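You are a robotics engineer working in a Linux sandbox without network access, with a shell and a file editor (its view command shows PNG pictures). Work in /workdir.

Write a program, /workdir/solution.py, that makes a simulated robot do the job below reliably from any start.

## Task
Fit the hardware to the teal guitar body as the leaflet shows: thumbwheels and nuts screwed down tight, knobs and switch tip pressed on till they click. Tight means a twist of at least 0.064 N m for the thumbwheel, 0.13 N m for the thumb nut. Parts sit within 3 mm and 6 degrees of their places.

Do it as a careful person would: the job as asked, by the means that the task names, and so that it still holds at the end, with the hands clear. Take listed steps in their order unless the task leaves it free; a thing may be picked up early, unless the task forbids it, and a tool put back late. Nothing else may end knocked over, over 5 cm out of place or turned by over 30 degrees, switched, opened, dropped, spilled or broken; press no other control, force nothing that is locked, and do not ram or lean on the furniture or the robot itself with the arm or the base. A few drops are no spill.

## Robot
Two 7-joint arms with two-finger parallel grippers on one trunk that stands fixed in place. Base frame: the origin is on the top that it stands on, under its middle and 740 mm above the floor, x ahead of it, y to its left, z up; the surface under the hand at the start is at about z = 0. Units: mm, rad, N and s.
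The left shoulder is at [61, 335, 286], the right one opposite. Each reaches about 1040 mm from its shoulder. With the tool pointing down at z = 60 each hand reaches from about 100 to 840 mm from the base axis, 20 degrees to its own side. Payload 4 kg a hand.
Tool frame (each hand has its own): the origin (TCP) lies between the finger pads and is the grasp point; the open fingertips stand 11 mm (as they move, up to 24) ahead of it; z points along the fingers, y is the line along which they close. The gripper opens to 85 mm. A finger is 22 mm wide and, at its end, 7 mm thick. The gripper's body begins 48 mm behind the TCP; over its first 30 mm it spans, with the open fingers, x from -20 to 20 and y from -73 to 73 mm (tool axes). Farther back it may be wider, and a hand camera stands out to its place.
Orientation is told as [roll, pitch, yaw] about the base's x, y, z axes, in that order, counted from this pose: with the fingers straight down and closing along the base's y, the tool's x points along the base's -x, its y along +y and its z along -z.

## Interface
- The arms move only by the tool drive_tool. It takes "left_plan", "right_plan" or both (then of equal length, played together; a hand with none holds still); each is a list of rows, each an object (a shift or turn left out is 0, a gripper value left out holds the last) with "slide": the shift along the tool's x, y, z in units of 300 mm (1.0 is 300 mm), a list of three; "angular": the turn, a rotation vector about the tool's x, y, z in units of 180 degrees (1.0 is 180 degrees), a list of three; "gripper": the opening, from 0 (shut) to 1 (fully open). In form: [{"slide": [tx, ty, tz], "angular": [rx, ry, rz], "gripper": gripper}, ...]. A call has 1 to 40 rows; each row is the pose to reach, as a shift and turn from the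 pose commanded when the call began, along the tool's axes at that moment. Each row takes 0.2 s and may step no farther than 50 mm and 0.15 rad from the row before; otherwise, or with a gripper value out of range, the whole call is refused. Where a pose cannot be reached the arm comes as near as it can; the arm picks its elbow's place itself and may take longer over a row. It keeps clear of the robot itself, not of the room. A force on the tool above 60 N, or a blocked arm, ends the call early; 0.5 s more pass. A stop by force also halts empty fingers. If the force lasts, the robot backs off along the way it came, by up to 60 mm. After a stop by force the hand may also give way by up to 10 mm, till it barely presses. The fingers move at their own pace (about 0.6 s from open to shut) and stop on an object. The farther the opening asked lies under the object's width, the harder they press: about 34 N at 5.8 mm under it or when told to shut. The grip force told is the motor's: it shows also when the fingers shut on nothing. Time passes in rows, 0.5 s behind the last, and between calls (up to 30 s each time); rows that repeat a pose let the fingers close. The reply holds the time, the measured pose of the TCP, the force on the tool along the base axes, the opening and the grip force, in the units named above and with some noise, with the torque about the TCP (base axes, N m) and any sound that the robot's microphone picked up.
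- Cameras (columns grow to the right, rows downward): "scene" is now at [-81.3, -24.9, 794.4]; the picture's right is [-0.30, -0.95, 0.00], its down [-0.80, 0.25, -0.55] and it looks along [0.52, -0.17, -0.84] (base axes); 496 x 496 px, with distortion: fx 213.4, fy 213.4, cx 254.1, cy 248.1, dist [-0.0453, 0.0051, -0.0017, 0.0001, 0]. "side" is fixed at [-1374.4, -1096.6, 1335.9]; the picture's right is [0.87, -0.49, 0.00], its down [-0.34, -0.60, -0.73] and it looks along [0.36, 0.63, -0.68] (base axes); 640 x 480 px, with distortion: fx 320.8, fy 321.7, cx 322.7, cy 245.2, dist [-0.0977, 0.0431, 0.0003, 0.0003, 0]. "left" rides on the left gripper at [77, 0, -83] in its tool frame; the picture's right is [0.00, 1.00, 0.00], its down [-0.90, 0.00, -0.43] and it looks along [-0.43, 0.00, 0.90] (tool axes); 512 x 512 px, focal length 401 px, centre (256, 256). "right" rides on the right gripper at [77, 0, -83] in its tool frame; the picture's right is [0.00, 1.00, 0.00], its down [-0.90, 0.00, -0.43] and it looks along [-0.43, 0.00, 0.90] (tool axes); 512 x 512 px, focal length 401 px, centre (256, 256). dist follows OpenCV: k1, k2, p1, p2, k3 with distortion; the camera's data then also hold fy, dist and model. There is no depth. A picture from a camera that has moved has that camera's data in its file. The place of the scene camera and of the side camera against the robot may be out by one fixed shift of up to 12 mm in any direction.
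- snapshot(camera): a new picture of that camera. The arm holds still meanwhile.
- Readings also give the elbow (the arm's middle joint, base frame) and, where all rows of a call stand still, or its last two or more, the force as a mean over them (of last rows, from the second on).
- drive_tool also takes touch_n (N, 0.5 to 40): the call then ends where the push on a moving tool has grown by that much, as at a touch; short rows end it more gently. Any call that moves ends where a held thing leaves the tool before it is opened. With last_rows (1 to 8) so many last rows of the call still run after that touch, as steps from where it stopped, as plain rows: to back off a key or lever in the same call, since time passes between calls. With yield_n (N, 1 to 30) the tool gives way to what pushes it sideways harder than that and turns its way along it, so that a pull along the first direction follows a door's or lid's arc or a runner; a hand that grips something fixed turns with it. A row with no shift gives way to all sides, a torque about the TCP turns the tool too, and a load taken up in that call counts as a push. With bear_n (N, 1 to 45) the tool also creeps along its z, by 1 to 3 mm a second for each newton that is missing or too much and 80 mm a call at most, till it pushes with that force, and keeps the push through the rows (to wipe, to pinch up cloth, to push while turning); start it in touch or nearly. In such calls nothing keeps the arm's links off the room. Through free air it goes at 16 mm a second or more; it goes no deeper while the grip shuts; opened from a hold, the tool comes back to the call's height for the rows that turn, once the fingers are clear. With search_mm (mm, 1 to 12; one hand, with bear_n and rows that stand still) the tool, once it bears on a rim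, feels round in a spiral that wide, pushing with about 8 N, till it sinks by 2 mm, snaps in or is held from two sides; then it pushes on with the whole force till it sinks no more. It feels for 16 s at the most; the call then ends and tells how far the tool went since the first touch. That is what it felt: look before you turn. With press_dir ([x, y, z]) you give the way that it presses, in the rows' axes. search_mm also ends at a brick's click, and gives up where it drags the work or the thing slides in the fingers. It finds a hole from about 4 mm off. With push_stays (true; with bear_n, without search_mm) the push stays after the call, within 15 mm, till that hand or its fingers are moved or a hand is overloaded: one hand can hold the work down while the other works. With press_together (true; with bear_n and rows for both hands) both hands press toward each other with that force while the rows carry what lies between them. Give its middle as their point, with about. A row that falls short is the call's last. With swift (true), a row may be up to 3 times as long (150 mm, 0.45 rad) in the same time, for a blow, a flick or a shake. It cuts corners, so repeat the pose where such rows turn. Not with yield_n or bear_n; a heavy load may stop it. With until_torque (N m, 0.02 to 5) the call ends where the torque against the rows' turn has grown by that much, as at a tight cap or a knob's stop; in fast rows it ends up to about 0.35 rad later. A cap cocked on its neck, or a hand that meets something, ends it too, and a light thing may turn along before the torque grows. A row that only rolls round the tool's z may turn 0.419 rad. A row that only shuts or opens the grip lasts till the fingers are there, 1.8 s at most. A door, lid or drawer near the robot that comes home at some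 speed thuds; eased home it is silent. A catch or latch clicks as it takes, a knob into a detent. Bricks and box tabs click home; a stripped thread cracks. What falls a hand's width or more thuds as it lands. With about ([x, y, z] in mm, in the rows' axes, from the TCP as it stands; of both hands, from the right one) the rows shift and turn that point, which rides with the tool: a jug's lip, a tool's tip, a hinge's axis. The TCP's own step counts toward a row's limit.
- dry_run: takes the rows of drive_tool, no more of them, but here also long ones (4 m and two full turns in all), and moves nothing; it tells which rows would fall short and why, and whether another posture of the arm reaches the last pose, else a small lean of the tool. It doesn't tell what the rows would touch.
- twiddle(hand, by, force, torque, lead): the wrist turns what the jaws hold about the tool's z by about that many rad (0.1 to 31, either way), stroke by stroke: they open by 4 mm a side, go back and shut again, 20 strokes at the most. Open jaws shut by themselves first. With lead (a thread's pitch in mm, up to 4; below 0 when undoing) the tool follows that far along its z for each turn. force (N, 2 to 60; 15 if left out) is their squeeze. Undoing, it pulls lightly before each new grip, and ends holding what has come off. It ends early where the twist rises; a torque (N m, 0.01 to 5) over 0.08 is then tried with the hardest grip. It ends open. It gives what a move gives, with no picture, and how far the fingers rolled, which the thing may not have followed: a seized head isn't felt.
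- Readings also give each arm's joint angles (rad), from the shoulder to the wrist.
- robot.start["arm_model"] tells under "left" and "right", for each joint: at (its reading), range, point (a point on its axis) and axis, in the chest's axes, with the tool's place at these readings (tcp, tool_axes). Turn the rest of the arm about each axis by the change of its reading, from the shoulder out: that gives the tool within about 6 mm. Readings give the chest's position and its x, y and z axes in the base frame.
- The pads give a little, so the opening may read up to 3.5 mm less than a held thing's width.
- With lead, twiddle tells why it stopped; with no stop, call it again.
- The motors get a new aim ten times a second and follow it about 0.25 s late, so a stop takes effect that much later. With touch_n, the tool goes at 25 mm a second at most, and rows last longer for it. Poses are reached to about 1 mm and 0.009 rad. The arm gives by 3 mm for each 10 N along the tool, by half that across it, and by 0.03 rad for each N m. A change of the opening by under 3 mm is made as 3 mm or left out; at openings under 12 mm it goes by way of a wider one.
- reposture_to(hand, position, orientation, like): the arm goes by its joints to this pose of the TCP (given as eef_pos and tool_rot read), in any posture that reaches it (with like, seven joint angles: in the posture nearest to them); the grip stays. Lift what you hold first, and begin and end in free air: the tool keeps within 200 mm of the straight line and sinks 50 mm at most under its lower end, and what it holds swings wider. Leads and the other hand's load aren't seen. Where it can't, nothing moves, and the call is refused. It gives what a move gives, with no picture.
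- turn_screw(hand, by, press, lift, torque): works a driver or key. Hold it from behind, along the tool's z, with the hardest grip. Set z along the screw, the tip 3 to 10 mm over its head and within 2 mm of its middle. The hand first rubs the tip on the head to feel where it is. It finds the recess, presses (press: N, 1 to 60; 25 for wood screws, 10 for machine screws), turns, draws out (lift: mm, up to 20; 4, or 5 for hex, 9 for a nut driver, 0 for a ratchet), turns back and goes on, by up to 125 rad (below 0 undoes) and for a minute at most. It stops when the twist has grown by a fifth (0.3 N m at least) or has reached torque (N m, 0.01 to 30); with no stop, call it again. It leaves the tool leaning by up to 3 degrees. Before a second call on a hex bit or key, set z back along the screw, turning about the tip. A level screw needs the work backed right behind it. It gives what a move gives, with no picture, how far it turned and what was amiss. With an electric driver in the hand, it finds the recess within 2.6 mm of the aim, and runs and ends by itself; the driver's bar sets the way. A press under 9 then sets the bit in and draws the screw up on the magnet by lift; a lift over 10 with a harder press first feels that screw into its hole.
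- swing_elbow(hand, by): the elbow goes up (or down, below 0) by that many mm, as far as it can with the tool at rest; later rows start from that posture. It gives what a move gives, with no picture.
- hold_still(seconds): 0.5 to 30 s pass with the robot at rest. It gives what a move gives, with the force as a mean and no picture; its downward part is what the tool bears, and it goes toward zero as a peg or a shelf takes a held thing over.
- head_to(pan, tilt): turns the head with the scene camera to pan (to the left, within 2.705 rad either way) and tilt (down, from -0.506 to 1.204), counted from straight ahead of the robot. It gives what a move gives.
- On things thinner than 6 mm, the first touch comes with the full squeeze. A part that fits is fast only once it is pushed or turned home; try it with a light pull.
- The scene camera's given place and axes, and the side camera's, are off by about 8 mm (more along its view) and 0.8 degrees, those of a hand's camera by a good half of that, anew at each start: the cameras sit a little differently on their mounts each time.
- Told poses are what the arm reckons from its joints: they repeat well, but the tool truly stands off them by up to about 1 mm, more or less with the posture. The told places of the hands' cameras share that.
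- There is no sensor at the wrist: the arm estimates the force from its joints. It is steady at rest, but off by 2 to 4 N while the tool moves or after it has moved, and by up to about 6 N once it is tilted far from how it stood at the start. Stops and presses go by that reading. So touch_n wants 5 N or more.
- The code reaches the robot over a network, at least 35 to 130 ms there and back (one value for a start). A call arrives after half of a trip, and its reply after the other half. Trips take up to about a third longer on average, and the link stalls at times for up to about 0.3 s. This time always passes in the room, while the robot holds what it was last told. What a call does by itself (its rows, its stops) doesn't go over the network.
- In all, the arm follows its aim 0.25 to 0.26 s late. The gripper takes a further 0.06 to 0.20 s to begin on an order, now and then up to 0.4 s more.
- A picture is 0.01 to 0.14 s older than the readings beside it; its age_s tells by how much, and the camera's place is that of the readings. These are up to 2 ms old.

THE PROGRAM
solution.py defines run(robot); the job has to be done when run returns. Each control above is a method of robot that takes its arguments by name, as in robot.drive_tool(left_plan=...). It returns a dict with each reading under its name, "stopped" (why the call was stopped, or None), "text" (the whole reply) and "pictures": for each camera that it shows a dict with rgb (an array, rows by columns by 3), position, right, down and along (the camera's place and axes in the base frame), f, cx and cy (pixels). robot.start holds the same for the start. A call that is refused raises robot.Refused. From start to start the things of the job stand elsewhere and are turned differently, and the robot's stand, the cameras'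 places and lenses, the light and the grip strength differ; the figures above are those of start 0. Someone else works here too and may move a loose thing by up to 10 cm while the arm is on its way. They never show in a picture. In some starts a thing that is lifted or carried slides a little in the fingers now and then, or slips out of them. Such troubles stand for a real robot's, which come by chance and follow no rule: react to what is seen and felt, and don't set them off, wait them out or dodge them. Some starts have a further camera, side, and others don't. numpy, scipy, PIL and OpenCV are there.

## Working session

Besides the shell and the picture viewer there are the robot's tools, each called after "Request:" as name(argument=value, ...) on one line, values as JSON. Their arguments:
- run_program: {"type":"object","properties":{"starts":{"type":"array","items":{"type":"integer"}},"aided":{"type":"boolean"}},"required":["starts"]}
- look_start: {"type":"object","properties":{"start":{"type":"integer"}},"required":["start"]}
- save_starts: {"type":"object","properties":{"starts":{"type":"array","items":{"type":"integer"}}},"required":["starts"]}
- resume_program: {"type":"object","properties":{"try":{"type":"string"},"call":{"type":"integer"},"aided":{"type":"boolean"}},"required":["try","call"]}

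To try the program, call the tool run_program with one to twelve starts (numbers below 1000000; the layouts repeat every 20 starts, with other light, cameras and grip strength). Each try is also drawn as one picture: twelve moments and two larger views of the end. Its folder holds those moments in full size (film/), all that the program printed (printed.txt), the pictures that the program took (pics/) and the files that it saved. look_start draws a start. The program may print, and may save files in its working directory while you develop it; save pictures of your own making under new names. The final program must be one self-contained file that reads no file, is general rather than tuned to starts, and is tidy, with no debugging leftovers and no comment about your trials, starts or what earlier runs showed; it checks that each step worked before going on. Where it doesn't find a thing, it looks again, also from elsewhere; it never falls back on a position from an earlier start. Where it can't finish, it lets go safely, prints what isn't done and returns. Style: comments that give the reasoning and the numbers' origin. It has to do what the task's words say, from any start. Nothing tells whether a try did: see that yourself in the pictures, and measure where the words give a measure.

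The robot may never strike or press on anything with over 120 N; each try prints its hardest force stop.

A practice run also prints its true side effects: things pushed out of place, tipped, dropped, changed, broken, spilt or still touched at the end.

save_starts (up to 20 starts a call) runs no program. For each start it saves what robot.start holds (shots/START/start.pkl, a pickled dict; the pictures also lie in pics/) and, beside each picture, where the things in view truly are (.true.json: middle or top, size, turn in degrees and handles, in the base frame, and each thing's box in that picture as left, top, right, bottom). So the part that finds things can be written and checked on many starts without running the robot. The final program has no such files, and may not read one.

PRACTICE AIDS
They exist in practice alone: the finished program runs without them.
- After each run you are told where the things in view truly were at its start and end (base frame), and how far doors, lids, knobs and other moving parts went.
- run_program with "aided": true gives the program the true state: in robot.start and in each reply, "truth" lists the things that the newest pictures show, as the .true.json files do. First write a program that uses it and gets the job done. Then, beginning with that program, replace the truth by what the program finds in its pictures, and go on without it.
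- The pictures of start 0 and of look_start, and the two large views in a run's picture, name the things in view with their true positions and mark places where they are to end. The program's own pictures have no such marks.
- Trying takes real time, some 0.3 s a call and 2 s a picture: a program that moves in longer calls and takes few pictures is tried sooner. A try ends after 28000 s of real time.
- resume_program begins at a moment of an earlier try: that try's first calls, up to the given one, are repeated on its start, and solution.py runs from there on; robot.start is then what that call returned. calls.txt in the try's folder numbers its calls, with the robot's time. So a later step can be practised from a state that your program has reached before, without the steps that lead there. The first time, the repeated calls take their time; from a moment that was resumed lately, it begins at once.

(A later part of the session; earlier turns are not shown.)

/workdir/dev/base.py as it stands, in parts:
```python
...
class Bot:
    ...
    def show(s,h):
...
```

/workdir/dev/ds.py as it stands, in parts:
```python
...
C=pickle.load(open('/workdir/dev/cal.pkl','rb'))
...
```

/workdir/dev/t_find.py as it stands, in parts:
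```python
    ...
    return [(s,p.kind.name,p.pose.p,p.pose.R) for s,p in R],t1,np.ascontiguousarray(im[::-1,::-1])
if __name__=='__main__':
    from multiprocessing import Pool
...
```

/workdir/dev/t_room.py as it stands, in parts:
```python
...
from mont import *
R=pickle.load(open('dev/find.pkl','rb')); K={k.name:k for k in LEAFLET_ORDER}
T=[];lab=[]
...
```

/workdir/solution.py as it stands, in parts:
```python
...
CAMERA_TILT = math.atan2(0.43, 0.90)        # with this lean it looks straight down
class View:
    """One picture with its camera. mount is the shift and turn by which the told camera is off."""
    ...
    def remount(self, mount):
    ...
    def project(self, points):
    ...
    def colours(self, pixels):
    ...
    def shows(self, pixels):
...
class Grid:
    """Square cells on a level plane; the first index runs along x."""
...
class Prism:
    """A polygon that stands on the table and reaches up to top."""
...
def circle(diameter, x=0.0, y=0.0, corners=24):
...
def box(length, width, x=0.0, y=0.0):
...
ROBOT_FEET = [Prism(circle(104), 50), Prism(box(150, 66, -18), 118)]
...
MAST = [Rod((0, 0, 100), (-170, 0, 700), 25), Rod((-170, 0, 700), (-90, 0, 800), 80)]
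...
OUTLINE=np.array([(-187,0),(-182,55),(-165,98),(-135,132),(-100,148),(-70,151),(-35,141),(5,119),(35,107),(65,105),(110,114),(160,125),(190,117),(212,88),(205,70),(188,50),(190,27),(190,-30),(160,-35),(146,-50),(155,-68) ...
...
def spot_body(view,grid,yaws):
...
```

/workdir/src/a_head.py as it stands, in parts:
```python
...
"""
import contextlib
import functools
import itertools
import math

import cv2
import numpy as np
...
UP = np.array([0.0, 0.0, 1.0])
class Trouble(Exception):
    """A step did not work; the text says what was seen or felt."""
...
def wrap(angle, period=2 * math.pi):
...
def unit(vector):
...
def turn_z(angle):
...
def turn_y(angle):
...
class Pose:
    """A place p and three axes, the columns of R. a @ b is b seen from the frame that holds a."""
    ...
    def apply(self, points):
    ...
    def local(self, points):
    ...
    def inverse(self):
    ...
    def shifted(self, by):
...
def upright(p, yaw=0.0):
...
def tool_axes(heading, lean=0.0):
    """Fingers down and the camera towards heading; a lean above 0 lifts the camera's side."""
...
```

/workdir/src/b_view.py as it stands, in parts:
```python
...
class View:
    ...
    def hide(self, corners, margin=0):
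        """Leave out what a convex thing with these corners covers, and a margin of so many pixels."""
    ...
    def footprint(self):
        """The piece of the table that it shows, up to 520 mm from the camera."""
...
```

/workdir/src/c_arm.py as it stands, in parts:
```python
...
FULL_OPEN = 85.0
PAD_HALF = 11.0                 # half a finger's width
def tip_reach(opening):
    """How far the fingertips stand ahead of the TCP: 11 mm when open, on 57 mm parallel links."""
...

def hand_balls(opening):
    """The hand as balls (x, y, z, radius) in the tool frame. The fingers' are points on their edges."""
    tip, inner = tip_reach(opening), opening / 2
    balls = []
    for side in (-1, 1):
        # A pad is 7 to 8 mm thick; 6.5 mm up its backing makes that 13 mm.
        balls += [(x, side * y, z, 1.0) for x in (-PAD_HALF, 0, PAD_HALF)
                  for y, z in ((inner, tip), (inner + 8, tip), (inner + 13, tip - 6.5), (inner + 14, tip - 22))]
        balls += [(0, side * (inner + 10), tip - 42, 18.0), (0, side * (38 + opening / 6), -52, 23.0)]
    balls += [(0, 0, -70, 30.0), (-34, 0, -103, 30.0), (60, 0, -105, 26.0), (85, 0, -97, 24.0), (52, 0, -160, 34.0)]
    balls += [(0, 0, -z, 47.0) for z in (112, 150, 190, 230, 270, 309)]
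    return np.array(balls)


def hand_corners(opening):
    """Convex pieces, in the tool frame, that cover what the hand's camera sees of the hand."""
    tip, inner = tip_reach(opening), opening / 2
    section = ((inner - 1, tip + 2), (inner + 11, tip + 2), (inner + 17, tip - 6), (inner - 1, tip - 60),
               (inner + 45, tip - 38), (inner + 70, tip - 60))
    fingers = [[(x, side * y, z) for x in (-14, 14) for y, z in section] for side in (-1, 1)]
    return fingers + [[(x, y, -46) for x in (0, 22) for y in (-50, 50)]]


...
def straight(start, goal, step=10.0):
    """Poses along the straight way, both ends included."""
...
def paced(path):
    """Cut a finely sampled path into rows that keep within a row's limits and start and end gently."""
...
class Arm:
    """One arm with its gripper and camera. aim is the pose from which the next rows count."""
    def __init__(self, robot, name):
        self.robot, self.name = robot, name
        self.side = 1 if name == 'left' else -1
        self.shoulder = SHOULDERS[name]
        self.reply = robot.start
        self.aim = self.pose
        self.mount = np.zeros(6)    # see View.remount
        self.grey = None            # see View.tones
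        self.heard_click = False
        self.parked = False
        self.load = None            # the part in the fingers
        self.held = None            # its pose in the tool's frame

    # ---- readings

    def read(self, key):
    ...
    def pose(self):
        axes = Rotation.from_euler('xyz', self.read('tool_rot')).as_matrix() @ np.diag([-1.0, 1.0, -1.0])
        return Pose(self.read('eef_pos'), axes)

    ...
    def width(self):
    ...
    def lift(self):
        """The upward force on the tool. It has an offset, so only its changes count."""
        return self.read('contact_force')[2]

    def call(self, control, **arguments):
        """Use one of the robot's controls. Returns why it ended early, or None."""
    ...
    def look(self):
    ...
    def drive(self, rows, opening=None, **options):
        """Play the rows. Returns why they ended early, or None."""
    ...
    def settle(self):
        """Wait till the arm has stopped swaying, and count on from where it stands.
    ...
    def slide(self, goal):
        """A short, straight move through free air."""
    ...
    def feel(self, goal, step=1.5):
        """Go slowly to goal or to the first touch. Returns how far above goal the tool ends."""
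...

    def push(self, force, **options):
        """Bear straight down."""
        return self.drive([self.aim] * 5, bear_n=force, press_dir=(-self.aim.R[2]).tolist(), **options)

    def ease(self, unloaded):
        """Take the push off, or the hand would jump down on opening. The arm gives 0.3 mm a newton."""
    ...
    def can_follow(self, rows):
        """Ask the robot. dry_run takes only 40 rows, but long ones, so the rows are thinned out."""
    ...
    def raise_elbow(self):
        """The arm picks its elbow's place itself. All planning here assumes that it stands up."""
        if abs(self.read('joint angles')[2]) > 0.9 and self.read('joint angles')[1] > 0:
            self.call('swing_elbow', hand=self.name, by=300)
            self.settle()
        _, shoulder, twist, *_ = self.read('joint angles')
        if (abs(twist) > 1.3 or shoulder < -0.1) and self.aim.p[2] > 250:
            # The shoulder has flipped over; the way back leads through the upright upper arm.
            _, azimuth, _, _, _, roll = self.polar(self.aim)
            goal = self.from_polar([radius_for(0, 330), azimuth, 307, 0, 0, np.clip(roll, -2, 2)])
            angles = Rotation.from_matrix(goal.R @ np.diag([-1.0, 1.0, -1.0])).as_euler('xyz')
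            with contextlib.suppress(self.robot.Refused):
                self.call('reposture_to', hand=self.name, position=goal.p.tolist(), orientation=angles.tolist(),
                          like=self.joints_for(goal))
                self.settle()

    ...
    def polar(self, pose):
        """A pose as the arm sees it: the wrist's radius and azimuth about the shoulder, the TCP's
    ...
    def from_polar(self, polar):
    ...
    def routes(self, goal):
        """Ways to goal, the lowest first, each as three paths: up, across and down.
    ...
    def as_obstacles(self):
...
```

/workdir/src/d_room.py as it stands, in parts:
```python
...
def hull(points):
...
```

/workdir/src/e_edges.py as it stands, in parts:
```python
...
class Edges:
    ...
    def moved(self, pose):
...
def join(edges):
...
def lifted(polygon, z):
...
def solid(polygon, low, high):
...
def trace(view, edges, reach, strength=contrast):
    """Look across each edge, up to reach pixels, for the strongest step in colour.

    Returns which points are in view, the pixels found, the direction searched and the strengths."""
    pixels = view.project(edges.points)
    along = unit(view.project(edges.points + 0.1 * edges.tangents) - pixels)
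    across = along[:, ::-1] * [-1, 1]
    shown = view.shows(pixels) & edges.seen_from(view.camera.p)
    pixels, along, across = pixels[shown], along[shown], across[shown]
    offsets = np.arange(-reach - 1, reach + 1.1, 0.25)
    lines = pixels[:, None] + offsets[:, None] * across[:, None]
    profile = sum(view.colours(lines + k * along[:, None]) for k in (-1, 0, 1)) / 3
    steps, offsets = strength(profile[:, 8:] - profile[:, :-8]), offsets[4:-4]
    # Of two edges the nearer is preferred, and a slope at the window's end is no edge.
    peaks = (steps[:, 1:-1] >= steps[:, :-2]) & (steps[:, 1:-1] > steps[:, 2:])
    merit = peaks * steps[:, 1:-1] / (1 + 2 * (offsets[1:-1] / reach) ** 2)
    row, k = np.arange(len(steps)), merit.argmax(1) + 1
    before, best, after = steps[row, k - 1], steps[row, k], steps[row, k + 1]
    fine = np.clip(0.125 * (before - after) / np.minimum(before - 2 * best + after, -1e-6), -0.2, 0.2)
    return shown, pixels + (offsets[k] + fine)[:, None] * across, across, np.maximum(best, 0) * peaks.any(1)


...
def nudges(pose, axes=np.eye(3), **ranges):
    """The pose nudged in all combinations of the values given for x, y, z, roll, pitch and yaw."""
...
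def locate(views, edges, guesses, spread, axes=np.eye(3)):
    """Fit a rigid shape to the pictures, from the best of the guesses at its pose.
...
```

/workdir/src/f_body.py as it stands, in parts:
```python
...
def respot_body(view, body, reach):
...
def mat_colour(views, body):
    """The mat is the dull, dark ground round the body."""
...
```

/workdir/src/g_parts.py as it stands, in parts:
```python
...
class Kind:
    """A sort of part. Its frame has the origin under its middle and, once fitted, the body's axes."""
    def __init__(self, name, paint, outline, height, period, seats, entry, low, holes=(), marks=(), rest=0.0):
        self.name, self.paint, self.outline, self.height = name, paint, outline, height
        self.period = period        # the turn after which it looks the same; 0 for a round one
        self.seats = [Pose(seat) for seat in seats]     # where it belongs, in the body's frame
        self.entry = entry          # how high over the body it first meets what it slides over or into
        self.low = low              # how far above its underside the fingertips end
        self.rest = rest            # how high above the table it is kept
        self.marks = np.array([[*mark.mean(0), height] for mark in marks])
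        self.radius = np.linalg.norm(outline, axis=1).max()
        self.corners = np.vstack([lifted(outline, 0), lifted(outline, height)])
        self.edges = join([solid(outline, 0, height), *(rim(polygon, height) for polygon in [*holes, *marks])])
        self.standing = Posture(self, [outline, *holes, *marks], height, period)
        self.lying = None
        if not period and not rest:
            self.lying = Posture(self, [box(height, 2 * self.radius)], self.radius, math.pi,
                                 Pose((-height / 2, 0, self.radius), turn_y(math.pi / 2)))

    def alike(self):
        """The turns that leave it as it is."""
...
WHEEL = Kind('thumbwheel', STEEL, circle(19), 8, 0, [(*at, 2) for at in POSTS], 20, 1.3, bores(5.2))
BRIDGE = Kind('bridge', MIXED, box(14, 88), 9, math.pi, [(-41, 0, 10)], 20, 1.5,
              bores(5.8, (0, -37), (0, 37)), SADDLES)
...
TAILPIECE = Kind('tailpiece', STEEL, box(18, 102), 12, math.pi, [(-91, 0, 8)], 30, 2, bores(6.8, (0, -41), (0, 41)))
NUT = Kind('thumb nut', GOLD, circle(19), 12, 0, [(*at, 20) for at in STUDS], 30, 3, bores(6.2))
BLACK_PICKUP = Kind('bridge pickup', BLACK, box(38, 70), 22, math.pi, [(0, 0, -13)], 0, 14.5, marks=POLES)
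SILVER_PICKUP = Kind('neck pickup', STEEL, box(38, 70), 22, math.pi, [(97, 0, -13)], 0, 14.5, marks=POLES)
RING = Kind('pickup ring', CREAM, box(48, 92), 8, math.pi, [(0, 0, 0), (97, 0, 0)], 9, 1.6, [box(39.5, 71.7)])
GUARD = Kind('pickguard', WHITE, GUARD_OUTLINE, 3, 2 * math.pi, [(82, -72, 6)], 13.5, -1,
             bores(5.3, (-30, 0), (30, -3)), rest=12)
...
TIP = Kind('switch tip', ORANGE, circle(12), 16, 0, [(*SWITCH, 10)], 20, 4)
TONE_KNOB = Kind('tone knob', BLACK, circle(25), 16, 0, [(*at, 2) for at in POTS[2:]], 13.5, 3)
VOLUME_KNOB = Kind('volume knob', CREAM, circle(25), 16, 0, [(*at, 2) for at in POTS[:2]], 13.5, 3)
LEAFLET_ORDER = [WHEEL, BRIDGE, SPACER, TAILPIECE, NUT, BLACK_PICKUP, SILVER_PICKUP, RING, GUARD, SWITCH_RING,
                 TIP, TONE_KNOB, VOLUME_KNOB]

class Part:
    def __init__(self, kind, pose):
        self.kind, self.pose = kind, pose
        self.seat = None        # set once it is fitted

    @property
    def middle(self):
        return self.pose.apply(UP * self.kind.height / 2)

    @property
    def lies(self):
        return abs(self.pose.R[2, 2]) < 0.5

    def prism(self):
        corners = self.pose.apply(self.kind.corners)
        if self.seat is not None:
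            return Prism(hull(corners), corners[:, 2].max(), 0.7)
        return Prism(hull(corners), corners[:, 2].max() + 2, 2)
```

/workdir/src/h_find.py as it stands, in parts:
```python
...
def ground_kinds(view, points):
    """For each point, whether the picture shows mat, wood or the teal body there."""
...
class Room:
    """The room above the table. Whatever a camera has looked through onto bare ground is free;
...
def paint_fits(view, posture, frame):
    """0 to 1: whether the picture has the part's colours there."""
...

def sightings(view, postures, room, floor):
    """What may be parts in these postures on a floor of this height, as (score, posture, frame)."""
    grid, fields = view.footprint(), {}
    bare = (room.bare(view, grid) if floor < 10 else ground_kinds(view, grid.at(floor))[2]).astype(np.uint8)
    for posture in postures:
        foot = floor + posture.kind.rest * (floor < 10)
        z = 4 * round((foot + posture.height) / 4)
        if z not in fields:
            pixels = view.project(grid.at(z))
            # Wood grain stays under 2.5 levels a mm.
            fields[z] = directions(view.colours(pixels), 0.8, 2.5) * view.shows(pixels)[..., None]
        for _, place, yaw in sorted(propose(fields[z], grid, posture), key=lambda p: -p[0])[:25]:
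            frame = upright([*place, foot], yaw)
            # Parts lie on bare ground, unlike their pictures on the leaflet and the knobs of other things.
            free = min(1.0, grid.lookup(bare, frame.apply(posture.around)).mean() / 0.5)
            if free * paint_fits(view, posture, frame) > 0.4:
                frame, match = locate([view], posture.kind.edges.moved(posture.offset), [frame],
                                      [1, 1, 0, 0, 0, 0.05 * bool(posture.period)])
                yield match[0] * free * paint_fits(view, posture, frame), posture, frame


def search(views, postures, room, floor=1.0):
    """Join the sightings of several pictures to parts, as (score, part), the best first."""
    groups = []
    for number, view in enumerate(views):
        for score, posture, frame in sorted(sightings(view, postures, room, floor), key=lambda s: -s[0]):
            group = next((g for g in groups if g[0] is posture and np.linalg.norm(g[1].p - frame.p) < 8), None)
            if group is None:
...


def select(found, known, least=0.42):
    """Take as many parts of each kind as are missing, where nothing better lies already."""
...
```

```bash
cd /workdir; python - <<'E'
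s=open('src/c_arm.py').read()
a=s.index('def hand_balls(opening):'); b=s.index('def hand_corners')
s=s[:a]+'''def hand_balls(width, spare=0.0):
    """The hand as balls (x, y, z, radius) in the tool frame, for all openings from width to width + spare.

    The fingers' balls are points on their edges."""
    tip, opening = tip_reach(width), min(width + spare, FULL_OPEN)
    inner, balls = opening / 2, []
    for side in (-1, 1):
        # A pad is 7 to 8 mm thick; 6.5 mm up its backing makes that 13 mm.
        balls += [(x, side * y, z, 1.0) for x in (-PAD_HALF, 0, PAD_HALF)
                  for y, z in ((width / 2, tip), (inner + 8, tip), (inner + 13, tip - 6.5), (inner + 14, tip - 22))]
        balls += [(0, side * (inner + 10), tip - 42, 18.0), (0, side * (38 + opening / 6), -52, 23.0)]
    balls += [(0, 0, -70, 30.0), (-34, 0, -103, 30.0), (60, 0, -105, 26.0), (85, 0, -97, 24.0), (52, 0, -160, 34.0)]
    balls += [(0, 0, -z, 47.0) for z in (112, 150, 190, 230, 270, 309)]
    return np.array(balls)


'''+s[b:]
s=s.replace('''    def push(self, force''','''    def creep(self, goal):
        """Feel down to goal in two stages; the second makes good what the first was off."""
        short = self.feel(goal.shifted(3 * UP), 4)
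        return short + 3 if short > 2 else self.feel(goal)

    def push(self, force''')
open('src/c_arm.py','w').write(s)

s=open('src/a_head.py').read().replace('import contextlib','import collections\nimport contextlib').replace('import math\n','import math\nimport re\n')
open('src/a_head.py','w').write(s)

s=open('src/g_parts.py').read()
a=s.index('class Part:')
s=s[:a]+'''# The task asks for 0.064 and 0.13 N m; half as much again covers the noise of the wrist's reading.
TORQUES = {WHEEL: 0.1, NUT: 0.2}
PRESSED_ON = (TIP, TONE_KNOB, VOLUME_KNOB)


class Part:
    def __init__(self, kind, pose):
        self.kind, self.pose = kind, pose
        self.seat = None        # set once it is fitted
        self.ends_known = False     # of a lying part: whether it has been seen which end has the hole

    @property
    def middle(self):
        return self.pose.apply(UP * self.kind.height / 2)

    @property
    def lies(self):
        return abs(self.pose.R[2, 2]) < 0.5

    @property
    def frame(self):
        """The level frame on the ground under it. If it lies, x points from its underside to its top."""
        if self.lies:
            return upright(self.middle - UP * self.kind.radius, math.atan2(self.pose.R[1, 2], self.pose.R[0, 2]))
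        return upright(self.middle - UP * self.kind.height / 2, self.pose.yaw)

    def prism(self):
        corners = self.pose.apply(self.kind.corners)
        if self.seat is not None:
            return Prism(hull(corners), corners[:, 2].max(), 0.7)
        return Prism(hull(corners), corners[:, 2].max() + 2, 2)
'''
open('src/g_parts.py','w').write(s)

s=open('src/h_find.py').read()
s=s.replace('''def sightings(view, postures, room, floor):
    """What may be parts in these postures on a floor of this height, as (score, posture, frame)."""
    grid, fields = view.footprint(), {}
    bare = (room.bare(view, grid) if floor < 10 else ground_kinds(view, grid.at(floor))[2]).astype(np.uint8)
    for posture in postures:
        foot = floor + posture.kind.rest * (floor < 10)
''','''def sightings(view, postures, room):
    """What may be parts in these postures, each given with its floor's height, as (score, posture, frame)."""
    grid, fields = view.footprint(), {}
    grounds = room.bare(view, grid).astype(np.uint8), ground_kinds(view, grid.at(BODY_TOP))[2].astype(np.uint8)
    for posture, foot in postures:
        bare = grounds[int(foot > BODY_TOP / 2)]
''')
s=s.replace("def search(views, postures, room, floor=1.0):","def search(views, postures, room):").replace("sightings(view, postures, room, floor), key","sightings(view, postures, room), key")
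open('src/h_find.py','w').write(s)
E
cat > src/i_grips.py <<'E'


# ---------------------------------------------------------------- grips

SPARE = 10.0    # how much wider than a part the fingers open for it

# Where the fingers may close on a part, in its frame: the camera's heading, the width between the pads,
# the place between them, and how far above its underside the fingertips end. The cost ranks the choices.
Hold = collections.namedtuple('Hold', 'cost heading width x y low')
Grip = collections.namedtuple('Grip', 'cost width tool')


def holds(kind):
    quarter = math.pi / 2
    if kind in (BRIDGE, TAILPIECE):
        return [Hold(abs(y) / 25, quarter, np.ptp(kind.outline[:, 0]), 0, y, kind.low) for y in (0, -18, 18)]
    if kind in (BLACK_PICKUP, SILVER_PICKUP):
        return [Hold(0, quarter, 38, 0, 0, kind.low), Hold(0.2, 0, 70, 0, 0, kind.low)]
    if kind is RING:
        # Beside the bridge there is no room for a finger, so a ring may also go by its 10 mm end wall,
        # with the inner finger above the pickup.
        return ([Hold(abs(y) / 25, quarter, 48, 0, y, kind.low) for y in (0, -20, 20)]
                + [Hold(0.2, 0, 70 + 22, 0, 0, kind.low)] * 0
                + [Hold(0.6, 0, 10.2, 0, y, 4.5) for y in (-40.9, 40.9)])
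    if kind is GUARD:
        # One pad lies flat on its straight edge, 22 mm from its origin.
        return [Hold(abs(x) / 25, heading, width, x, 22 - width / 2, kind.low)
                for heading in (0, math.pi) for x, width in ((0, 45.4), (-25, 43.2), (25, 47))]
    return [Hold(0, 0, 2 * kind.outline[0, 0], 0, 0, kind.low)]


def tool_for(hold, lean, corner):
    """The tool's pose with the pads' lowest corner at the hold's height, this far along the heading."""
    axes = tool_axes(hold.heading, lean)
    lowest = turn_z(hold.heading)[:, 0] * corner + [hold.x, hold.y, hold.low]
    return Pose(lowest - axes @ [-math.copysign(PAD_HALF, lean), 0, tip_reach(hold.width)], axes)


def grips(part):
    """The ways to grip a part, in its level frame, the best first."""
    kind, found = part.kind, []
    # Raised by 2.2 mm the fingertips clear the mat's edge beside a part on the bare table.
    for hold, rise in itertools.product(holds(kind), (0, 2.2, 4)):
        if part.lies:
            hold = hold._replace(low=max(1.3, kind.radius - 8) + rise)
            found += [Grip(rise / 4, hold.width, tool_for(hold._replace(heading=heading), 0, -PAD_HALF))
                      for heading in (0, math.pi) if hold.low < kind.radius - 2]
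            # Taken at 62 degrees towards its hole, it stands on the hole when the hand leans 28 degrees
            # the other way. The pads cover 6.5 mm of its length and stay clear of the table both times.
            for lean in (1.08, 0.96, 0.84):
                corner = 6.5 - kind.height / 2 - (kind.radius - hold.low) / math.tan(lean)
                if hold.low < kind.radius - 2:
                    found.append(Grip(rise / 4 + 3 * (1.08 - lean), hold.width,
                                      tool_for(hold._replace(heading=math.pi), lean, corner)))
            continue
        hold = hold._replace(low=hold.low + rise)
        for lean in (0, 0.15, -0.15, 0.3, -0.3, 0.45, -0.45, 0.6):
            # A leaning pad reaches deepest at its corner, so the corner is brought to 6 mm from the middle.
            corner = -math.copysign(6 if lean else PAD_HALF, lean)
            if kind.height - hold.low - 6 * math.tan(abs(lean)) >= min(3, kind.height / 2):
                found.append(Grip(hold.cost + rise / 4 + 0.3 * bool(lean) + 2.5 * abs(lean), hold.width,
                                  tool_for(hold, lean, corner)))
    return sorted(found, key=lambda grip: grip.cost)
E
sed -i '/70 + 22/d' src/i_grips.py
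cat > src/j_bench.py <<'E'


# ---------------------------------------------------------------- getting about over the bench

HIGH = 305.0    # with the TCP this high the fingers pass over everything on the bench
# Places on the table to look at, in the body's frame: parts lie up to 520 mm along and 310 mm across from it.
SURVEY = [(-520, -90), (-520, 90), (-370, 230), (-370, 0), (-370, -230), (-170, -230), (-170, 0), (-170, 230),
          (40, -230), (260, -230), (260, 0), (260, 230), (440, 230), (440, 0), (440, -230)]
# Views for calibrating a camera: the wrist's roll, the lean, the distance, and the place on the body.
# Different rolls tell the camera's shift from the body's, different leans its tilt from its shift.
CALIBRATION = [(-1.9, 0, 200, 60, 25), (-1.3, 0.5, 230, 90, -25), (-0.6, -0.2, 180, 40, 0), (0, 0.5, 190, 30, 30),
               (0, 0.1, 160, 70, -30), (0.6, -0.2, 240, 60, 0), (1.3, 0.5, 200, 40, -25), (1.9, 0, 190, 80, 25)]

Choice = collections.namedtuple('Choice', 'cost pose')
Move = collections.namedtuple('Move', 'cost arm part width pick target')
NO_CHOICE = Choice(math.inf, None)


def aimed(spot, heading, lean, distance=None):
    """The tool pose from which the hand's camera looks at spot; with no distance, from HIGH."""
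    axes = tool_axes(heading, lean)
    along, offset = axes @ HAND_CAMERA.R[:, 2], axes @ HAND_CAMERA.p
    return Pose(spot - (distance or (spot[2] - offset[2] - HIGH) / along[2]) * along - offset, axes)


class Bench:
    """What is known of the bench, and how the arms get about over it."""

    def __init__(self, robot):
        self.robot = robot
        self.arms = [Arm(robot, 'left'), Arm(robot, 'right')]
        self.body = None
        self.room = None
        self.parts = []
        self.plank = []         # the rest on which the pickguard and the switch ring are kept
        self.overviews = []
        self.phantoms = []      # what looked like a part from afar but not from near
        self.failures = []      # tool poses that did not work out

    # ---- obstacles

    def things(self, but=None):
        """All that has a known shape, as prisms."""
        loads = [arm.load for arm in self.arms]
        shapes = [(OUTLINE, 0, 0)] + FITTINGS
        return ([Prism(self.body.apply(lifted(polygon, 0)), self.body.p[2] + top, 0.7) for polygon, _, top in shapes]
                + self.plank + [part.prism() for part in self.parts if part is not but and part not in loads])

    def obstacles(self, but=None):
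        everywhere = box(4000, 4000)
        if self.room is not None:
            return ROBOT_FEET + MAST + self.things(but) + [self.room, Prism(everywhere, 0), Prism(self.room.mat, MAT_TOP, 8)]
        # Before the survey all is taken as filled up to the leaflet's height, and the wall as close behind it.
        wall = [] if self.body is None else [Prism(box(2000, 4000, self.body.p[0] + 1350), 2000)]
        return ROBOT_FEET + MAST + wall + [Prism(everywhere, 270)]

    @staticmethod
    def clearance(arm, poses, hand, obstacles, margin=0.0):
        centres, radii = arm.balls(poses, hand)
        return np.min([obstacle.gaps(centres, radii + margin).min(1) for obstacle in obstacles], 0)

    # ---- travel

    def go(self, arm, goal, but=None):
        """Take the arm to goal by a free way, with the other arm parked."""
        other = self.arms[arm is self.arms[0]]
        if not other.parked:
            self.park(other)
        self.travel(arm, goal, but)

    def park(self, arm):
        """Out to its own side and above everything."""
        for azimuth in (1.1, 0.9, 1.3):
            with contextlib.suppress(Trouble):
                self.travel(arm, arm.from_polar([470, arm.side * azimuth, 330, 0, 0, 0]))
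                arm.parked = True
                return

    def travel(self, arm, goal, but=None):
        arm.raise_elbow()
        hand = arm.hand()
        obstacles = self.obstacles(but) + self.arms[arm is self.arms[0]].as_obstacles()
        # Up and down it may be as tight as at the ends; across, 7 mm are kept from everything.
        tight = min(0, self.clearance(arm, [arm.aim, goal], hand, obstacles).min()) - 0.5
        for up, across, down in arm.routes(goal):
            level = across[0].gap(across[-1]) < (2, 0.02)
            if (self.clearance(arm, across, hand, obstacles, 7).min() > 0 or level) \
                    and self.clearance(arm, up + down, hand, obstacles).min() > tight:
                rows = paced(up) + paced(across) + paced(down)
                if arm.can_follow(rows):
                    arm.parked = False
                    stopped = arm.drive(rows)
                    if stopped:
                        raise Trouble(f'the {arm.name} arm was stopped on its way: {stopped}')
                    return
                log('   dry run refused')  # DEV
        self.failures.append(goal)
        raise Trouble(f'the {arm.name} arm has no free way to {goal.p.round()}')

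    # ---- looking round

    def look_from(self, arm, choices):
        """A picture from the best of these poses that the arm gets to, in a list; none if there is no such pose."""
        choices = [Choice(cost + arm.strain(pose), pose) for cost, pose in choices if arm.strain(pose) < math.inf]
        if choices:
            gaps = self.clearance(arm, [pose for _, pose in choices], arm.hand(), self.obstacles(), 12)
            ranked = sorted((cost + max(0, 1 - gap / AMPLE), k) for k, ((cost, _), gap) in enumerate(zip(choices, gaps)) if gap > 0)
            for _, k in ranked[:3]:
                with contextlib.suppress(Trouble):
                    self.go(arm, choices[k].pose)
                    return [arm.look()]
        log('   no view')  # DEV
        return []

    def overview(self, arm, spot):
        """Look at a place from high up, as straight down as the arm allows."""
        if arm.load is None and arm.width < FULL_OPEN - 3 and arm.aim.p[2] > 150:
            arm.grip(FULL_OPEN)
        roll = arm.polar(arm.aim)[5]
        poses = [(lean, aimed(spot, heading, lean)) for heading in np.arange(16) * math.pi / 8
                 for lean in (-0.3, -0.15, 0, 0.2, 0.45, 0.65, 0.85)]
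        return self.look_from(arm, [Choice(2 * abs(lean - CAMERA_TILT) + 0.2 * abs(arm.polar(pose)[5] - roll), pose)
                                    for lean, pose in poses])

    def nearer_arm(self, spot):
        return min(self.arms, key=lambda arm: np.linalg.norm(spot - arm.shoulder))

    def survey_spots(self):
        return [self.body.apply([u, v, -BODY_TOP]) for u, v in SURVEY]

    def find_body(self):
        """Find the body with the head's camera; failing that, with the arms out of the way and the head turned."""
        grid, yaws = Grid((0, -800), (800, 800), 5), np.radians(np.arange(-180, 180, 4))
        score, body = spot_body(View(self.robot.start['pictures']['scene']), grid, yaws)
        for pan in (0, -0.6, 0.6):
            if score > 0.6:
                break
            for arm in self.arms:
                self.park(arm)
            self.robot.head_to(pan=pan, tilt=1.0)
            picture = self.robot.snapshot(camera='scene')['pictures']['scene']
            score, body = max((score, body), spot_body(View(picture), grid, yaws), key=lambda match: match[0])
        if score < 0.4:
            raise Trouble('the teal body is not in view')
        self.body = body

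    def refind_body(self, arm):
        """Look at the whole body from above, in case it has been moved. Returns the pictures."""
        views = self.overview(arm, self.body.p)
        for view in views:
            score, body = respot_body(view, self.body, 130)
            log('body from above', score, body.p, body.yaw)  # DEV
            if score > 0.45:
                self.set_body(body)
        return views

    def set_body(self, body):
        self.body = body
        for part in self.parts:
            if part.seat is not None:
                part.pose = body @ part.seat

    def calibrate(self, arm):
        for _ in range(3):
            views = []
            for roll, best_lean, distance, u, v in CALIBRATION:
                poses = [(lean, aimed(self.body.apply([u, v, 0]), heading, lean, distance))
                         for heading in np.arange(24) * math.pi / 12 for lean in (-0.2, 0, 0.25, 0.5)]
                views += self.look_from(arm, [Choice(2 * abs(arm.polar(pose)[5] - roll) + 2 * abs(lean - best_lean), pose)
                                              for lean, pose in poses])
            if len(views) > 3:
                mount, body, share = calibrate(views, self.body)
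                log('calibrated', arm.name, mount[:3], np.degrees(mount[3:]), body.p, np.degrees(body.yaw), share, len(views))  # DEV
                if share > 0.75:
                    arm.mount = mount
                    self.set_body(body)
                    return
            self.refind_body(arm)
        raise Trouble(f'the {arm.name} camera does not show the recesses of the body where they should be')

    def survey(self):
        """Map the bench from high up, calibrate both hand cameras on the body, and find the parts."""
        self.find_body()
        seen = {}
        for arm in self.arms:
            seen[arm] = self.refind_body(arm)
            spots = [spot for spot in self.survey_spots() if self.nearer_arm(spot) is arm]
            for spot in spots[::-arm.side]:
                seen[arm] += self.overview(arm, spot)
            arm.grey = mat_colour(seen[arm], self.body)
            for view in seen[arm]:
                view.grey = arm.grey
            self.overviews += seen[arm]
        self.room = Room(self.overviews, self.body, [])
        for arm in self.arms[::-1]:
            self.calibrate(arm)
            for view in seen[arm]:
                view.remount(arm.mount)
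        self.take_stock(self.overviews, LEAFLET_ORDER)
        self.room = Room(self.overviews, self.body, [part.prism() for part in self.parts] + self.plank)
        log_state(self)  # DEV

    def take_stock(self, views, kinds, fallen=False):
        """Add the missing parts of these kinds that the pictures show. A fallen one may also be on the body."""
        postures = [(kind.standing, 1 + kind.rest) for kind in kinds] + [(TIP.lying, 1)] * (TIP in kinds)
        if fallen:
            postures += [(posture, floor) for kind in kinds for posture in (kind.standing, kind.lying)
                         for floor in (1, self.body.p[2]) if posture and (posture, floor) not in postures]
        found = [(score, part) for score, part in search(views, postures, self.room)
                 if not any(other.kind is part.kind and np.linalg.norm(other.middle - part.middle) < 8 for other in self.phantoms)
                 and part.middle[0] < self.room.wall]
        for part in select(found, self.parts):
            self.ground(part)
            self.parts.append(part)
            log('found', part.kind.name, part.middle, round(part.frame.yaw, 2), 'lies' * int(part.lies), [round(s, 2) for s, p in found if p is part])  # DEV
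        kept = [part.pose.apply(lifted(box(100, 24) if part.kind is GUARD else circle(24), 0))
                for part in self.parts if part.kind.rest and 8 < part.pose.p[2] < 20]
        if kept and any(kind.rest for kind in kinds):
            self.plank = [Prism(hull(np.vstack(kept)), self.room.floor(kept[0].mean(0)) + GUARD.rest, 0.5)]

    def ground(self, part):
        """Planning goes by the floors' true heights, so the few mm that pictures are off are taken out."""
        floor, foot = self.room.floor(part.middle), part.frame.p[2]
        for level in (floor, floor + part.kind.rest):
            if abs(level - foot) < 4:
                part.pose = part.pose.shifted(UP * (level - foot))
                break

    def seek(self, kind, near=None):
        """Look for a missing part round the place where it last was, and then all over the bench."""
        count, views = len(self.parts), []
        rounds = [] if near is None else [[near], [near + by for by in ((90, 0, 0), (0, 110, 0), (-90, 0, 0), (0, -110, 0))]]
        spots = sorted(self.survey_spots() + [self.body.p], key=lambda spot: self.nearer_arm(spot).parked)
        for places in rounds + [spots[k:k + 4] for k in range(0, len(spots), 4)]:
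            for spot in places:
                views += self.overview(self.nearer_arm(spot), spot * [1, 1, 0])
            self.take_stock(views[-6:], [kind], True)
            if len(self.parts) > count:
                return
        raise Trouble(f'no {kind.name} is to be seen on the bench')

    # ---- choosing grips

    def easiest(self, arm, poses, hand, obstacles):
        """Of these tool poses, the one that is best reached straight from above."""
        strains = [max(arm.strain(pose), arm.strain(pose.shifted(50 * UP))) for pose in poses]
        choices = [Choice(strain, pose) for strain, pose in zip(strains, poses) if strain < math.inf]
        if not choices:
            return NO_CHOICE
        columns = [pose.shifted(rise * UP) for _, pose in choices for rise in (0, 15, 40, 75)]
        gaps = self.clearance(arm, columns, hand, obstacles).reshape(-1, 4).min(1)
        rated = [Choice(strain + 2 * max(0, 1 - gap / AMPLE) ** 2 + self.bad_luck(pose), pose)
                 for (strain, pose), gap in zip(choices, gaps) if gap > 0]
        return min(rated, key=lambda choice: choice.cost, default=NO_CHOICE)

    def bad_luck(self, pose):
        """What has failed once is tried in another way if there is one."""
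        return sum(1.5 for failure in self.failures
                   if np.linalg.norm((failure.p - pose.p)[:2]) < 15 and failure.gap(pose)[1] < 0.35)

    def placing(self, arm, kind, held, width, target, obstacles):
        """The tool pose at which to let go. It may be a little high where the fingers have no room."""
        turns = kind.alike() if target.R[2, 2] > 0.5 else [Pose()]
        # On the body a part has to be 2.5 mm into its guide before it is let go.
        guided = kind.entry - self.body.local(target.p)[2] - 2.5
        best = NO_CHOICE
        for drop in (0, 2.2, 4, 5.6):
            if drop <= guided and 0.15 * drop < best.cost:
                poses = [target.shifted(drop * UP) @ alike @ held.inverse() for alike in turns]
                cost, pose = self.easiest(arm, poses, hand_balls(width, SPARE), obstacles)
                best = min(best, Choice(cost + 0.15 * drop, pose), key=lambda choice: choice.cost)
        return best

    def moves(self, part, targets):
        """For each of the targets that the part can be taken to in one grip, the easiest way to do so."""
        obstacles, options = self.obstacles(part), grips(part)
        turns = [Pose()] if part.lies else part.kind.alike()

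        @functools.cache
        def picking(k, arm):
            poses = [part.frame @ alike @ options[k].tool for alike in turns]
            return self.easiest(arm, poses, hand_balls(options[k].width, SPARE), obstacles)

        for target in targets:
            best = Move(math.inf, None, part, 0, None, target)
            for (k, grip), arm in itertools.product(enumerate(options), self.arms):
                cost = grip.cost + 0.3 * arm.parked
                if cost < best.cost and cost + picking(k, arm).cost < best.cost:
                    pick = picking(k, arm)
                    cost += pick.cost + self.placing(arm, part.kind, pick.pose.inverse() @ part.pose, grip.width,
                                                     target, obstacles).cost
                    if cost < best.cost:
                        best = Move(cost, arm, part, grip.width, pick.pose, target)
            if best.arm:
                yield best

    def free_spots(self, part, near):
        """Level, roomy places on the table for this part, the handiest first and 60 mm apart."""
        room, radius = self.room, part.kind.radius
        points = room.grid.at(0)[::2, ::2][room.flat[::2, ::2] > radius + 8]
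        gaps = np.min([thing.gaps(points, radius + 20) for thing in self.things(part) + ROBOT_FEET + [room]], 0)
        spots = []
        for k in np.argsort(np.linalg.norm((points - near)[:, :2], axis=1) - 6 * np.minimum(gaps, 30)):
            if gaps[k] > 0 and len(spots) < 30 and all(np.linalg.norm(points[k] - spot) > 60 for spot in spots):
                spots.append(points[k] + UP * room.floor(points[k]))
        return spots

    def next_move(self, part, seat):
        """Straight to its seat if one grip does it; else to a place on the table from which one does."""
        kind, target = part.kind, self.body @ seat
        if not part.lies:
            for move in self.moves(part, [target]):
                return move
        spots = self.free_spots(part, part.middle if part.lies else (part.middle + target.p) / 2)
        yaws = np.arange(0, kind.period or 0.1, math.pi / 4)
        for move in self.moves(part, [upright(spot, yaw) for spot in spots for yaw in yaws]):
            if any(self.moves(Part(kind, move.target), [target])):
                return move
        if part.lies:
            # Its hole points where no hand can lean towards, so it is laid down another way round first.
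            own = part.frame.inverse() @ part.pose
            frames = [upright(spot, yaw) for spot in spots for yaw in np.arange(8) * math.pi / 4]
            for move in self.moves(part, [frame @ own for frame in frames]):
                laid = Part(kind, move.target)
                if any(onward.cost < 2 for onward in self.moves(laid, [laid.frame])):
                    return move
        return None
E
cat > src/k_work.py <<'E'


# ---------------------------------------------------------------- the work

HOVER = 22.0    # how far over a thing the hand stops to look


class Fitter(Bench):
    """Picks, places, screws and presses, and looks whether each has worked."""

    # ---- measuring from near

    def look_twice(self, arm, hover, but=None):
        """Two pictures for depth, the second from hover. The tool's axes stay, and with them the arm's errors."""
        heading = turn_z(math.atan2(hover.R[1, 0], hover.R[0, 0]))
        # Set back by 55 mm the camera is nearly over the thing.
        shifts = [(-55, 0, 5), (-55, 0, 40), (-25, 45, 20), (-25, -45, 20), (0, 45, 40), (0, -45, 40), (45, 0, 30), (0, 0, 60)]
        poses = [hover.shifted(heading @ shift) for shift in shifts]
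        views = self.look_from(arm, [Choice(k / 2, pose) for k, pose in enumerate(poses)])
        if arm.load is not None:
            self.check_hold(arm)
        self.go(arm, hover, but)
        return views + [arm.look()]

    def refit_loose(self, part, views):
        """Measure where a part lies that is about to be taken. Returns whether it is there."""
        kind, frame = part.kind, part.frame
        own, turns = frame.inverse() @ part.pose, bool(kind.period or part.lies)
        guesses = nudges(frame, x=range(-6, 7), y=range(-6, 7), z=(-1.5, 0, 1.5),
                         yaw=np.arange(-2, 3) * 1.2 / kind.radius if turns else [0])
        found, match = locate(views, kind.edges.moved(own), guesses, [1, 1, 1, 0, 0, 0.05 * turns])
        paint = max(paint_fits(view, kind.lying if part.lies else kind.standing, found) for view in views)
        log('loose', kind.name, 'at', (found @ own).apply(UP * kind.height / 2), 'off', found.p - frame.p, round(wrap(found.yaw - frame.yaw), 3), 'match', match, 'paint', round(paint, 2))  # DEV
        if match.mean() < 0.35 or paint < 0.3:
            return False
        part.pose = found @ own
        return True

    def refit_held(self, arm, views):
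        """Measure how the part sits in the fingers: it may have slid or turned between the pads."""
        kind, views = arm.load.kind, views[-1:]
        tool = views[0].tool
        pads = tool @ Pose((0, 0, tip_reach(arm.width) - 4))
        own = pads.inverse() @ tool @ arm.held
        spread = [0.4, 0.6, 0.4, 0.002, 0.002, 0.015 * bool(kind.period)]
        found, match = locate(views, kind.edges.moved(own), [pads], spread, tool.R)
        guesses = nudges(pads, tool.R, x=range(-4, 5), z=range(-3, 10), pitch=np.arange(-6, 7) * 0.05)
        other, other_match = locate(views, kind.edges.moved(own), guesses, np.add(spread, [0.5, 0, 0.5, 0, 0.02, 0]), tool.R)
        log('held', kind.name, pads.local(found.p), Rotation.from_matrix(pads.R.T @ found.R).as_rotvec(degrees=True), match, '| free', pads.local(other.p), Rotation.from_matrix(pads.R.T @ other.R).as_rotvec(degrees=True), other_match)  # DEV
        if other_match[0] > match[0] + 0.06:
            found = other
        arm.held = tool.inverse() @ found @ own

    def uncovered(self, edges, views):
        """The edges that no fitted part hides."""
        rays = np.array([unit(view.camera.p - edges.points) for view in views])
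        points = edges.points + rays * np.array([0, 3, 7, 12, 18, 26])[:, None, None, None]
        hidden = [part.prism().gaps(points, 0.01).min((0, 1)) < 0 for part in self.parts if part.seat is not None]
        return edges[~np.any(hidden, 0)] if hidden else edges

    def refit_body(self, views, seat, cover):
        """Measure the body's pose near a seat. cover is a part in the way, with its pose in each picture."""
        kind, poses = cover
        views = [copy.copy(view) for view in views]
        for view, pose in zip(views, poses):
            view.usable = view.usable.copy()
            for corners in kind.blocks:
                view.hide(pose.apply(corners), 4)
        at = self.body @ seat
        edges = self.uncovered(LANDMARKS.moved(self.body), views)
        edges = edges[np.any([view.shows(view.project(edges.points)) for view in views], 0)].moved(at.inverse())
        guesses = nudges(at, x=range(-4, 5), y=range(-4, 5), z=(-1, 0, 1), yaw=(-0.01, 0, 0.01))
        found, match = locate(views, edges, guesses, [1, 1, 1, 0, 0, 0.01])
        log('body', 'off', found.p - at.p, round(np.degrees(wrap(found.yaw - at.yaw)), 2), 'match', match, 'points', len(edges.points))  # DEV
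        if match.max() < 0.3:
            return False
        self.set_body(found @ seat.inverse())
        return True

    def regain_body(self, arm):
        """The body is not where it was: find it from above, and then its fittings."""
        views = self.refind_body(arm)
        views += self.look_from(arm, [Choice(abs(lean - 0.3), aimed(self.body.p, heading, lean, 260))
                                      for heading in np.arange(12) * math.pi / 6 for lean in (0, 0.3, 0.6)])
        if views:
            edges = self.uncovered(LANDMARKS.moved(self.body), views).moved(self.body.inverse())
            guesses = nudges(self.body, x=np.arange(-9, 10, 1.5), y=np.arange(-9, 10, 1.5), yaw=np.arange(-5, 6) * 0.012)
            self.set_body(locate(views, edges, guesses, [1, 1, 1, 0, 0, 0.01])[0])

    # ---- taking and putting down

    def check_hold(self, arm):
        arm.settle()
        if arm.width < arm.holding - 3:
            raise Trouble(f'the {arm.load.kind.name} has left the fingers')

    def hover_over(self, part, pose):
        """pose raised till the fingertips are HOVER above the part."""
        return pose.shifted(UP * (part.prism().top + HOVER - pose.apply([0, 0, tip_reach(0)])[2]))

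    def missing(self, part):
        self.parts.remove(part)
        self.phantoms.append(part)
        print(f'The {part.kind.name} is not at {part.middle[:2].round()}; looking for it.')
        self.seek(part.kind, part.middle)

    def open_for(self, arm, width):
        arm.grip(width + SPARE)

    def tell_ends(self, part):
        """Look at one end of a lying part to see whether that is the one with the hole."""
        kind, obstacles = part.kind, self.obstacles(part)
        poses = [self.hover_over(part, part.frame @ Pose((0, 0, 24), tool_axes(heading + skew, lean)))
                 for heading in (0, math.pi) for skew in (0, -0.3, 0.3) for lean in (0, -0.25)]
        choices = {arm: self.easiest(arm, poses, hand_balls(2 * kind.radius, 30), obstacles) for arm in self.arms}
        arm = min(choices, key=lambda arm: choices[arm].cost + 0.3 * arm.parked)
        if choices[arm].pose is None:
            raise Trouble(f'no hand gets a look at the end of the {kind.name}')
        self.open_for(arm, 2 * kind.radius + 20)
        views = self.look_twice(arm, choices[arm].pose, part)
        if not self.refit_loose(part, views):
            return self.missing(part)
        view = views[-1]
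        facing_top = part.pose.local(view.camera.p)[2] > 0
        middle, around = (view.colours(view.project(part.pose.apply(lifted(circle(diameter), kind.height * facing_top)))).mean()
                          for diameter in (1.5, 8.5))
        log('end', facing_top, middle, around, view.project(part.middle))  # DEV
        if (middle < 0.75 * around) == facing_top:
            part.pose = part.pose @ Pose(UP * kind.height, turn_y(math.pi))
        part.ends_known = True
        self.ground(part)

    def take(self, move):
        """Returns whether the hand now holds the part."""
        arm, part = move.arm, move.part
        planned = part.frame
        self.open_for(arm, move.width)
        hover = self.hover_over(part, move.pick)
        if not self.refit_loose(part, self.look_twice(arm, hover, part)):
            self.missing(part)
            return False
        pick = part.frame @ planned.inverse() @ move.pick
        if np.linalg.norm((pick.p - move.pick.p)[:2]) > 4:
            self.ground(part)
            return False
        self.failures.append(pick)
        if not arm.can_follow(straight(arm.aim, pick)):
            raise Trouble(f'the {arm.name} arm does not get down to the {part.kind.name}')
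        arm.slide(self.hover_over(part, pick).shifted(UP * (6 - HOVER)))
        short = arm.creep(pick)
        log('down', round(short, 2), arm.pose.p - pick.p, 'lift', arm.lift)  # DEV
        if short > 2:
            raise Trouble(f'the fingers met something {short:.0f} mm above the grip on the {part.kind.name}')
        # The pads bring the part to their middle; the other two ways it stays as the hand met it.
        held = (pick.inverse() @ part.pose).shifted(arm.pose.local(pick.p) * [1, 0, 1])
        arm.grip(0)
        arm.settle()
        log('shut', round(arm.width, 1), 'of', move.width, 'moved', arm.pose.p - pick.p, 'lift', arm.lift)  # DEV
        # The pads give, so the opening reads up to 3.5 mm less than the width.
        if not -4.5 < arm.width - move.width < 2:
            raise Trouble(f'the fingers shut to {arm.width:.0f} mm on a {part.kind.name} of {move.width:.0f} mm')
        self.failures.pop()
        arm.load, arm.held, arm.holding = part, held, arm.width
        arm.slide(arm.aim.shifted(UP * (HOVER + 8)))
        return True

    def let_go(self, arm):
        """Open the fingers and go straight up, clear of the part."""
        part, arm.load = arm.load, None
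        part.pose = arm.pose @ arm.held
        arm.grip(arm.holding + 1.5 + SPARE)
        arm.slide(self.hover_over(part, arm.aim))

    def put_down(self, arm, target):
        """Stand or lay what the hand holds on the table."""
        part = arm.load
        _, pose = self.placing(arm, part.kind, arm.held, arm.holding + 1.5, target, self.obstacles())
        if pose is None:
            raise Trouble(f'there is no room to put the {part.kind.name} down')
        self.go(arm, pose.shifted(UP * 40))
        views = [arm.look()]
        self.check_hold(arm)
        expected = arm.held
        self.refit_held(arm, views)
        pose = pose @ expected @ arm.held.inverse()
        arm.slide(pose.shifted(UP * 8))
        arm.settle()
        unloaded = arm.lift
        short = arm.feel(pose.shifted(-UP * 0.7))
        log('put down', round(short, 2), arm.lift - unloaded)  # DEV
        arm.ease(unloaded)
        self.let_go(arm)
        part.pose = part.frame @ part.kind.lying.offset if part.lies else part.frame
        part.pose = part.pose.shifted(UP * (self.room.floor(part.middle) - part.frame.p[2]))

    # ---- fitting

    def line_up(self, arm, seat):
        """Bring the held part over its seat and measure both. Returns the tool pose at which to let go."""
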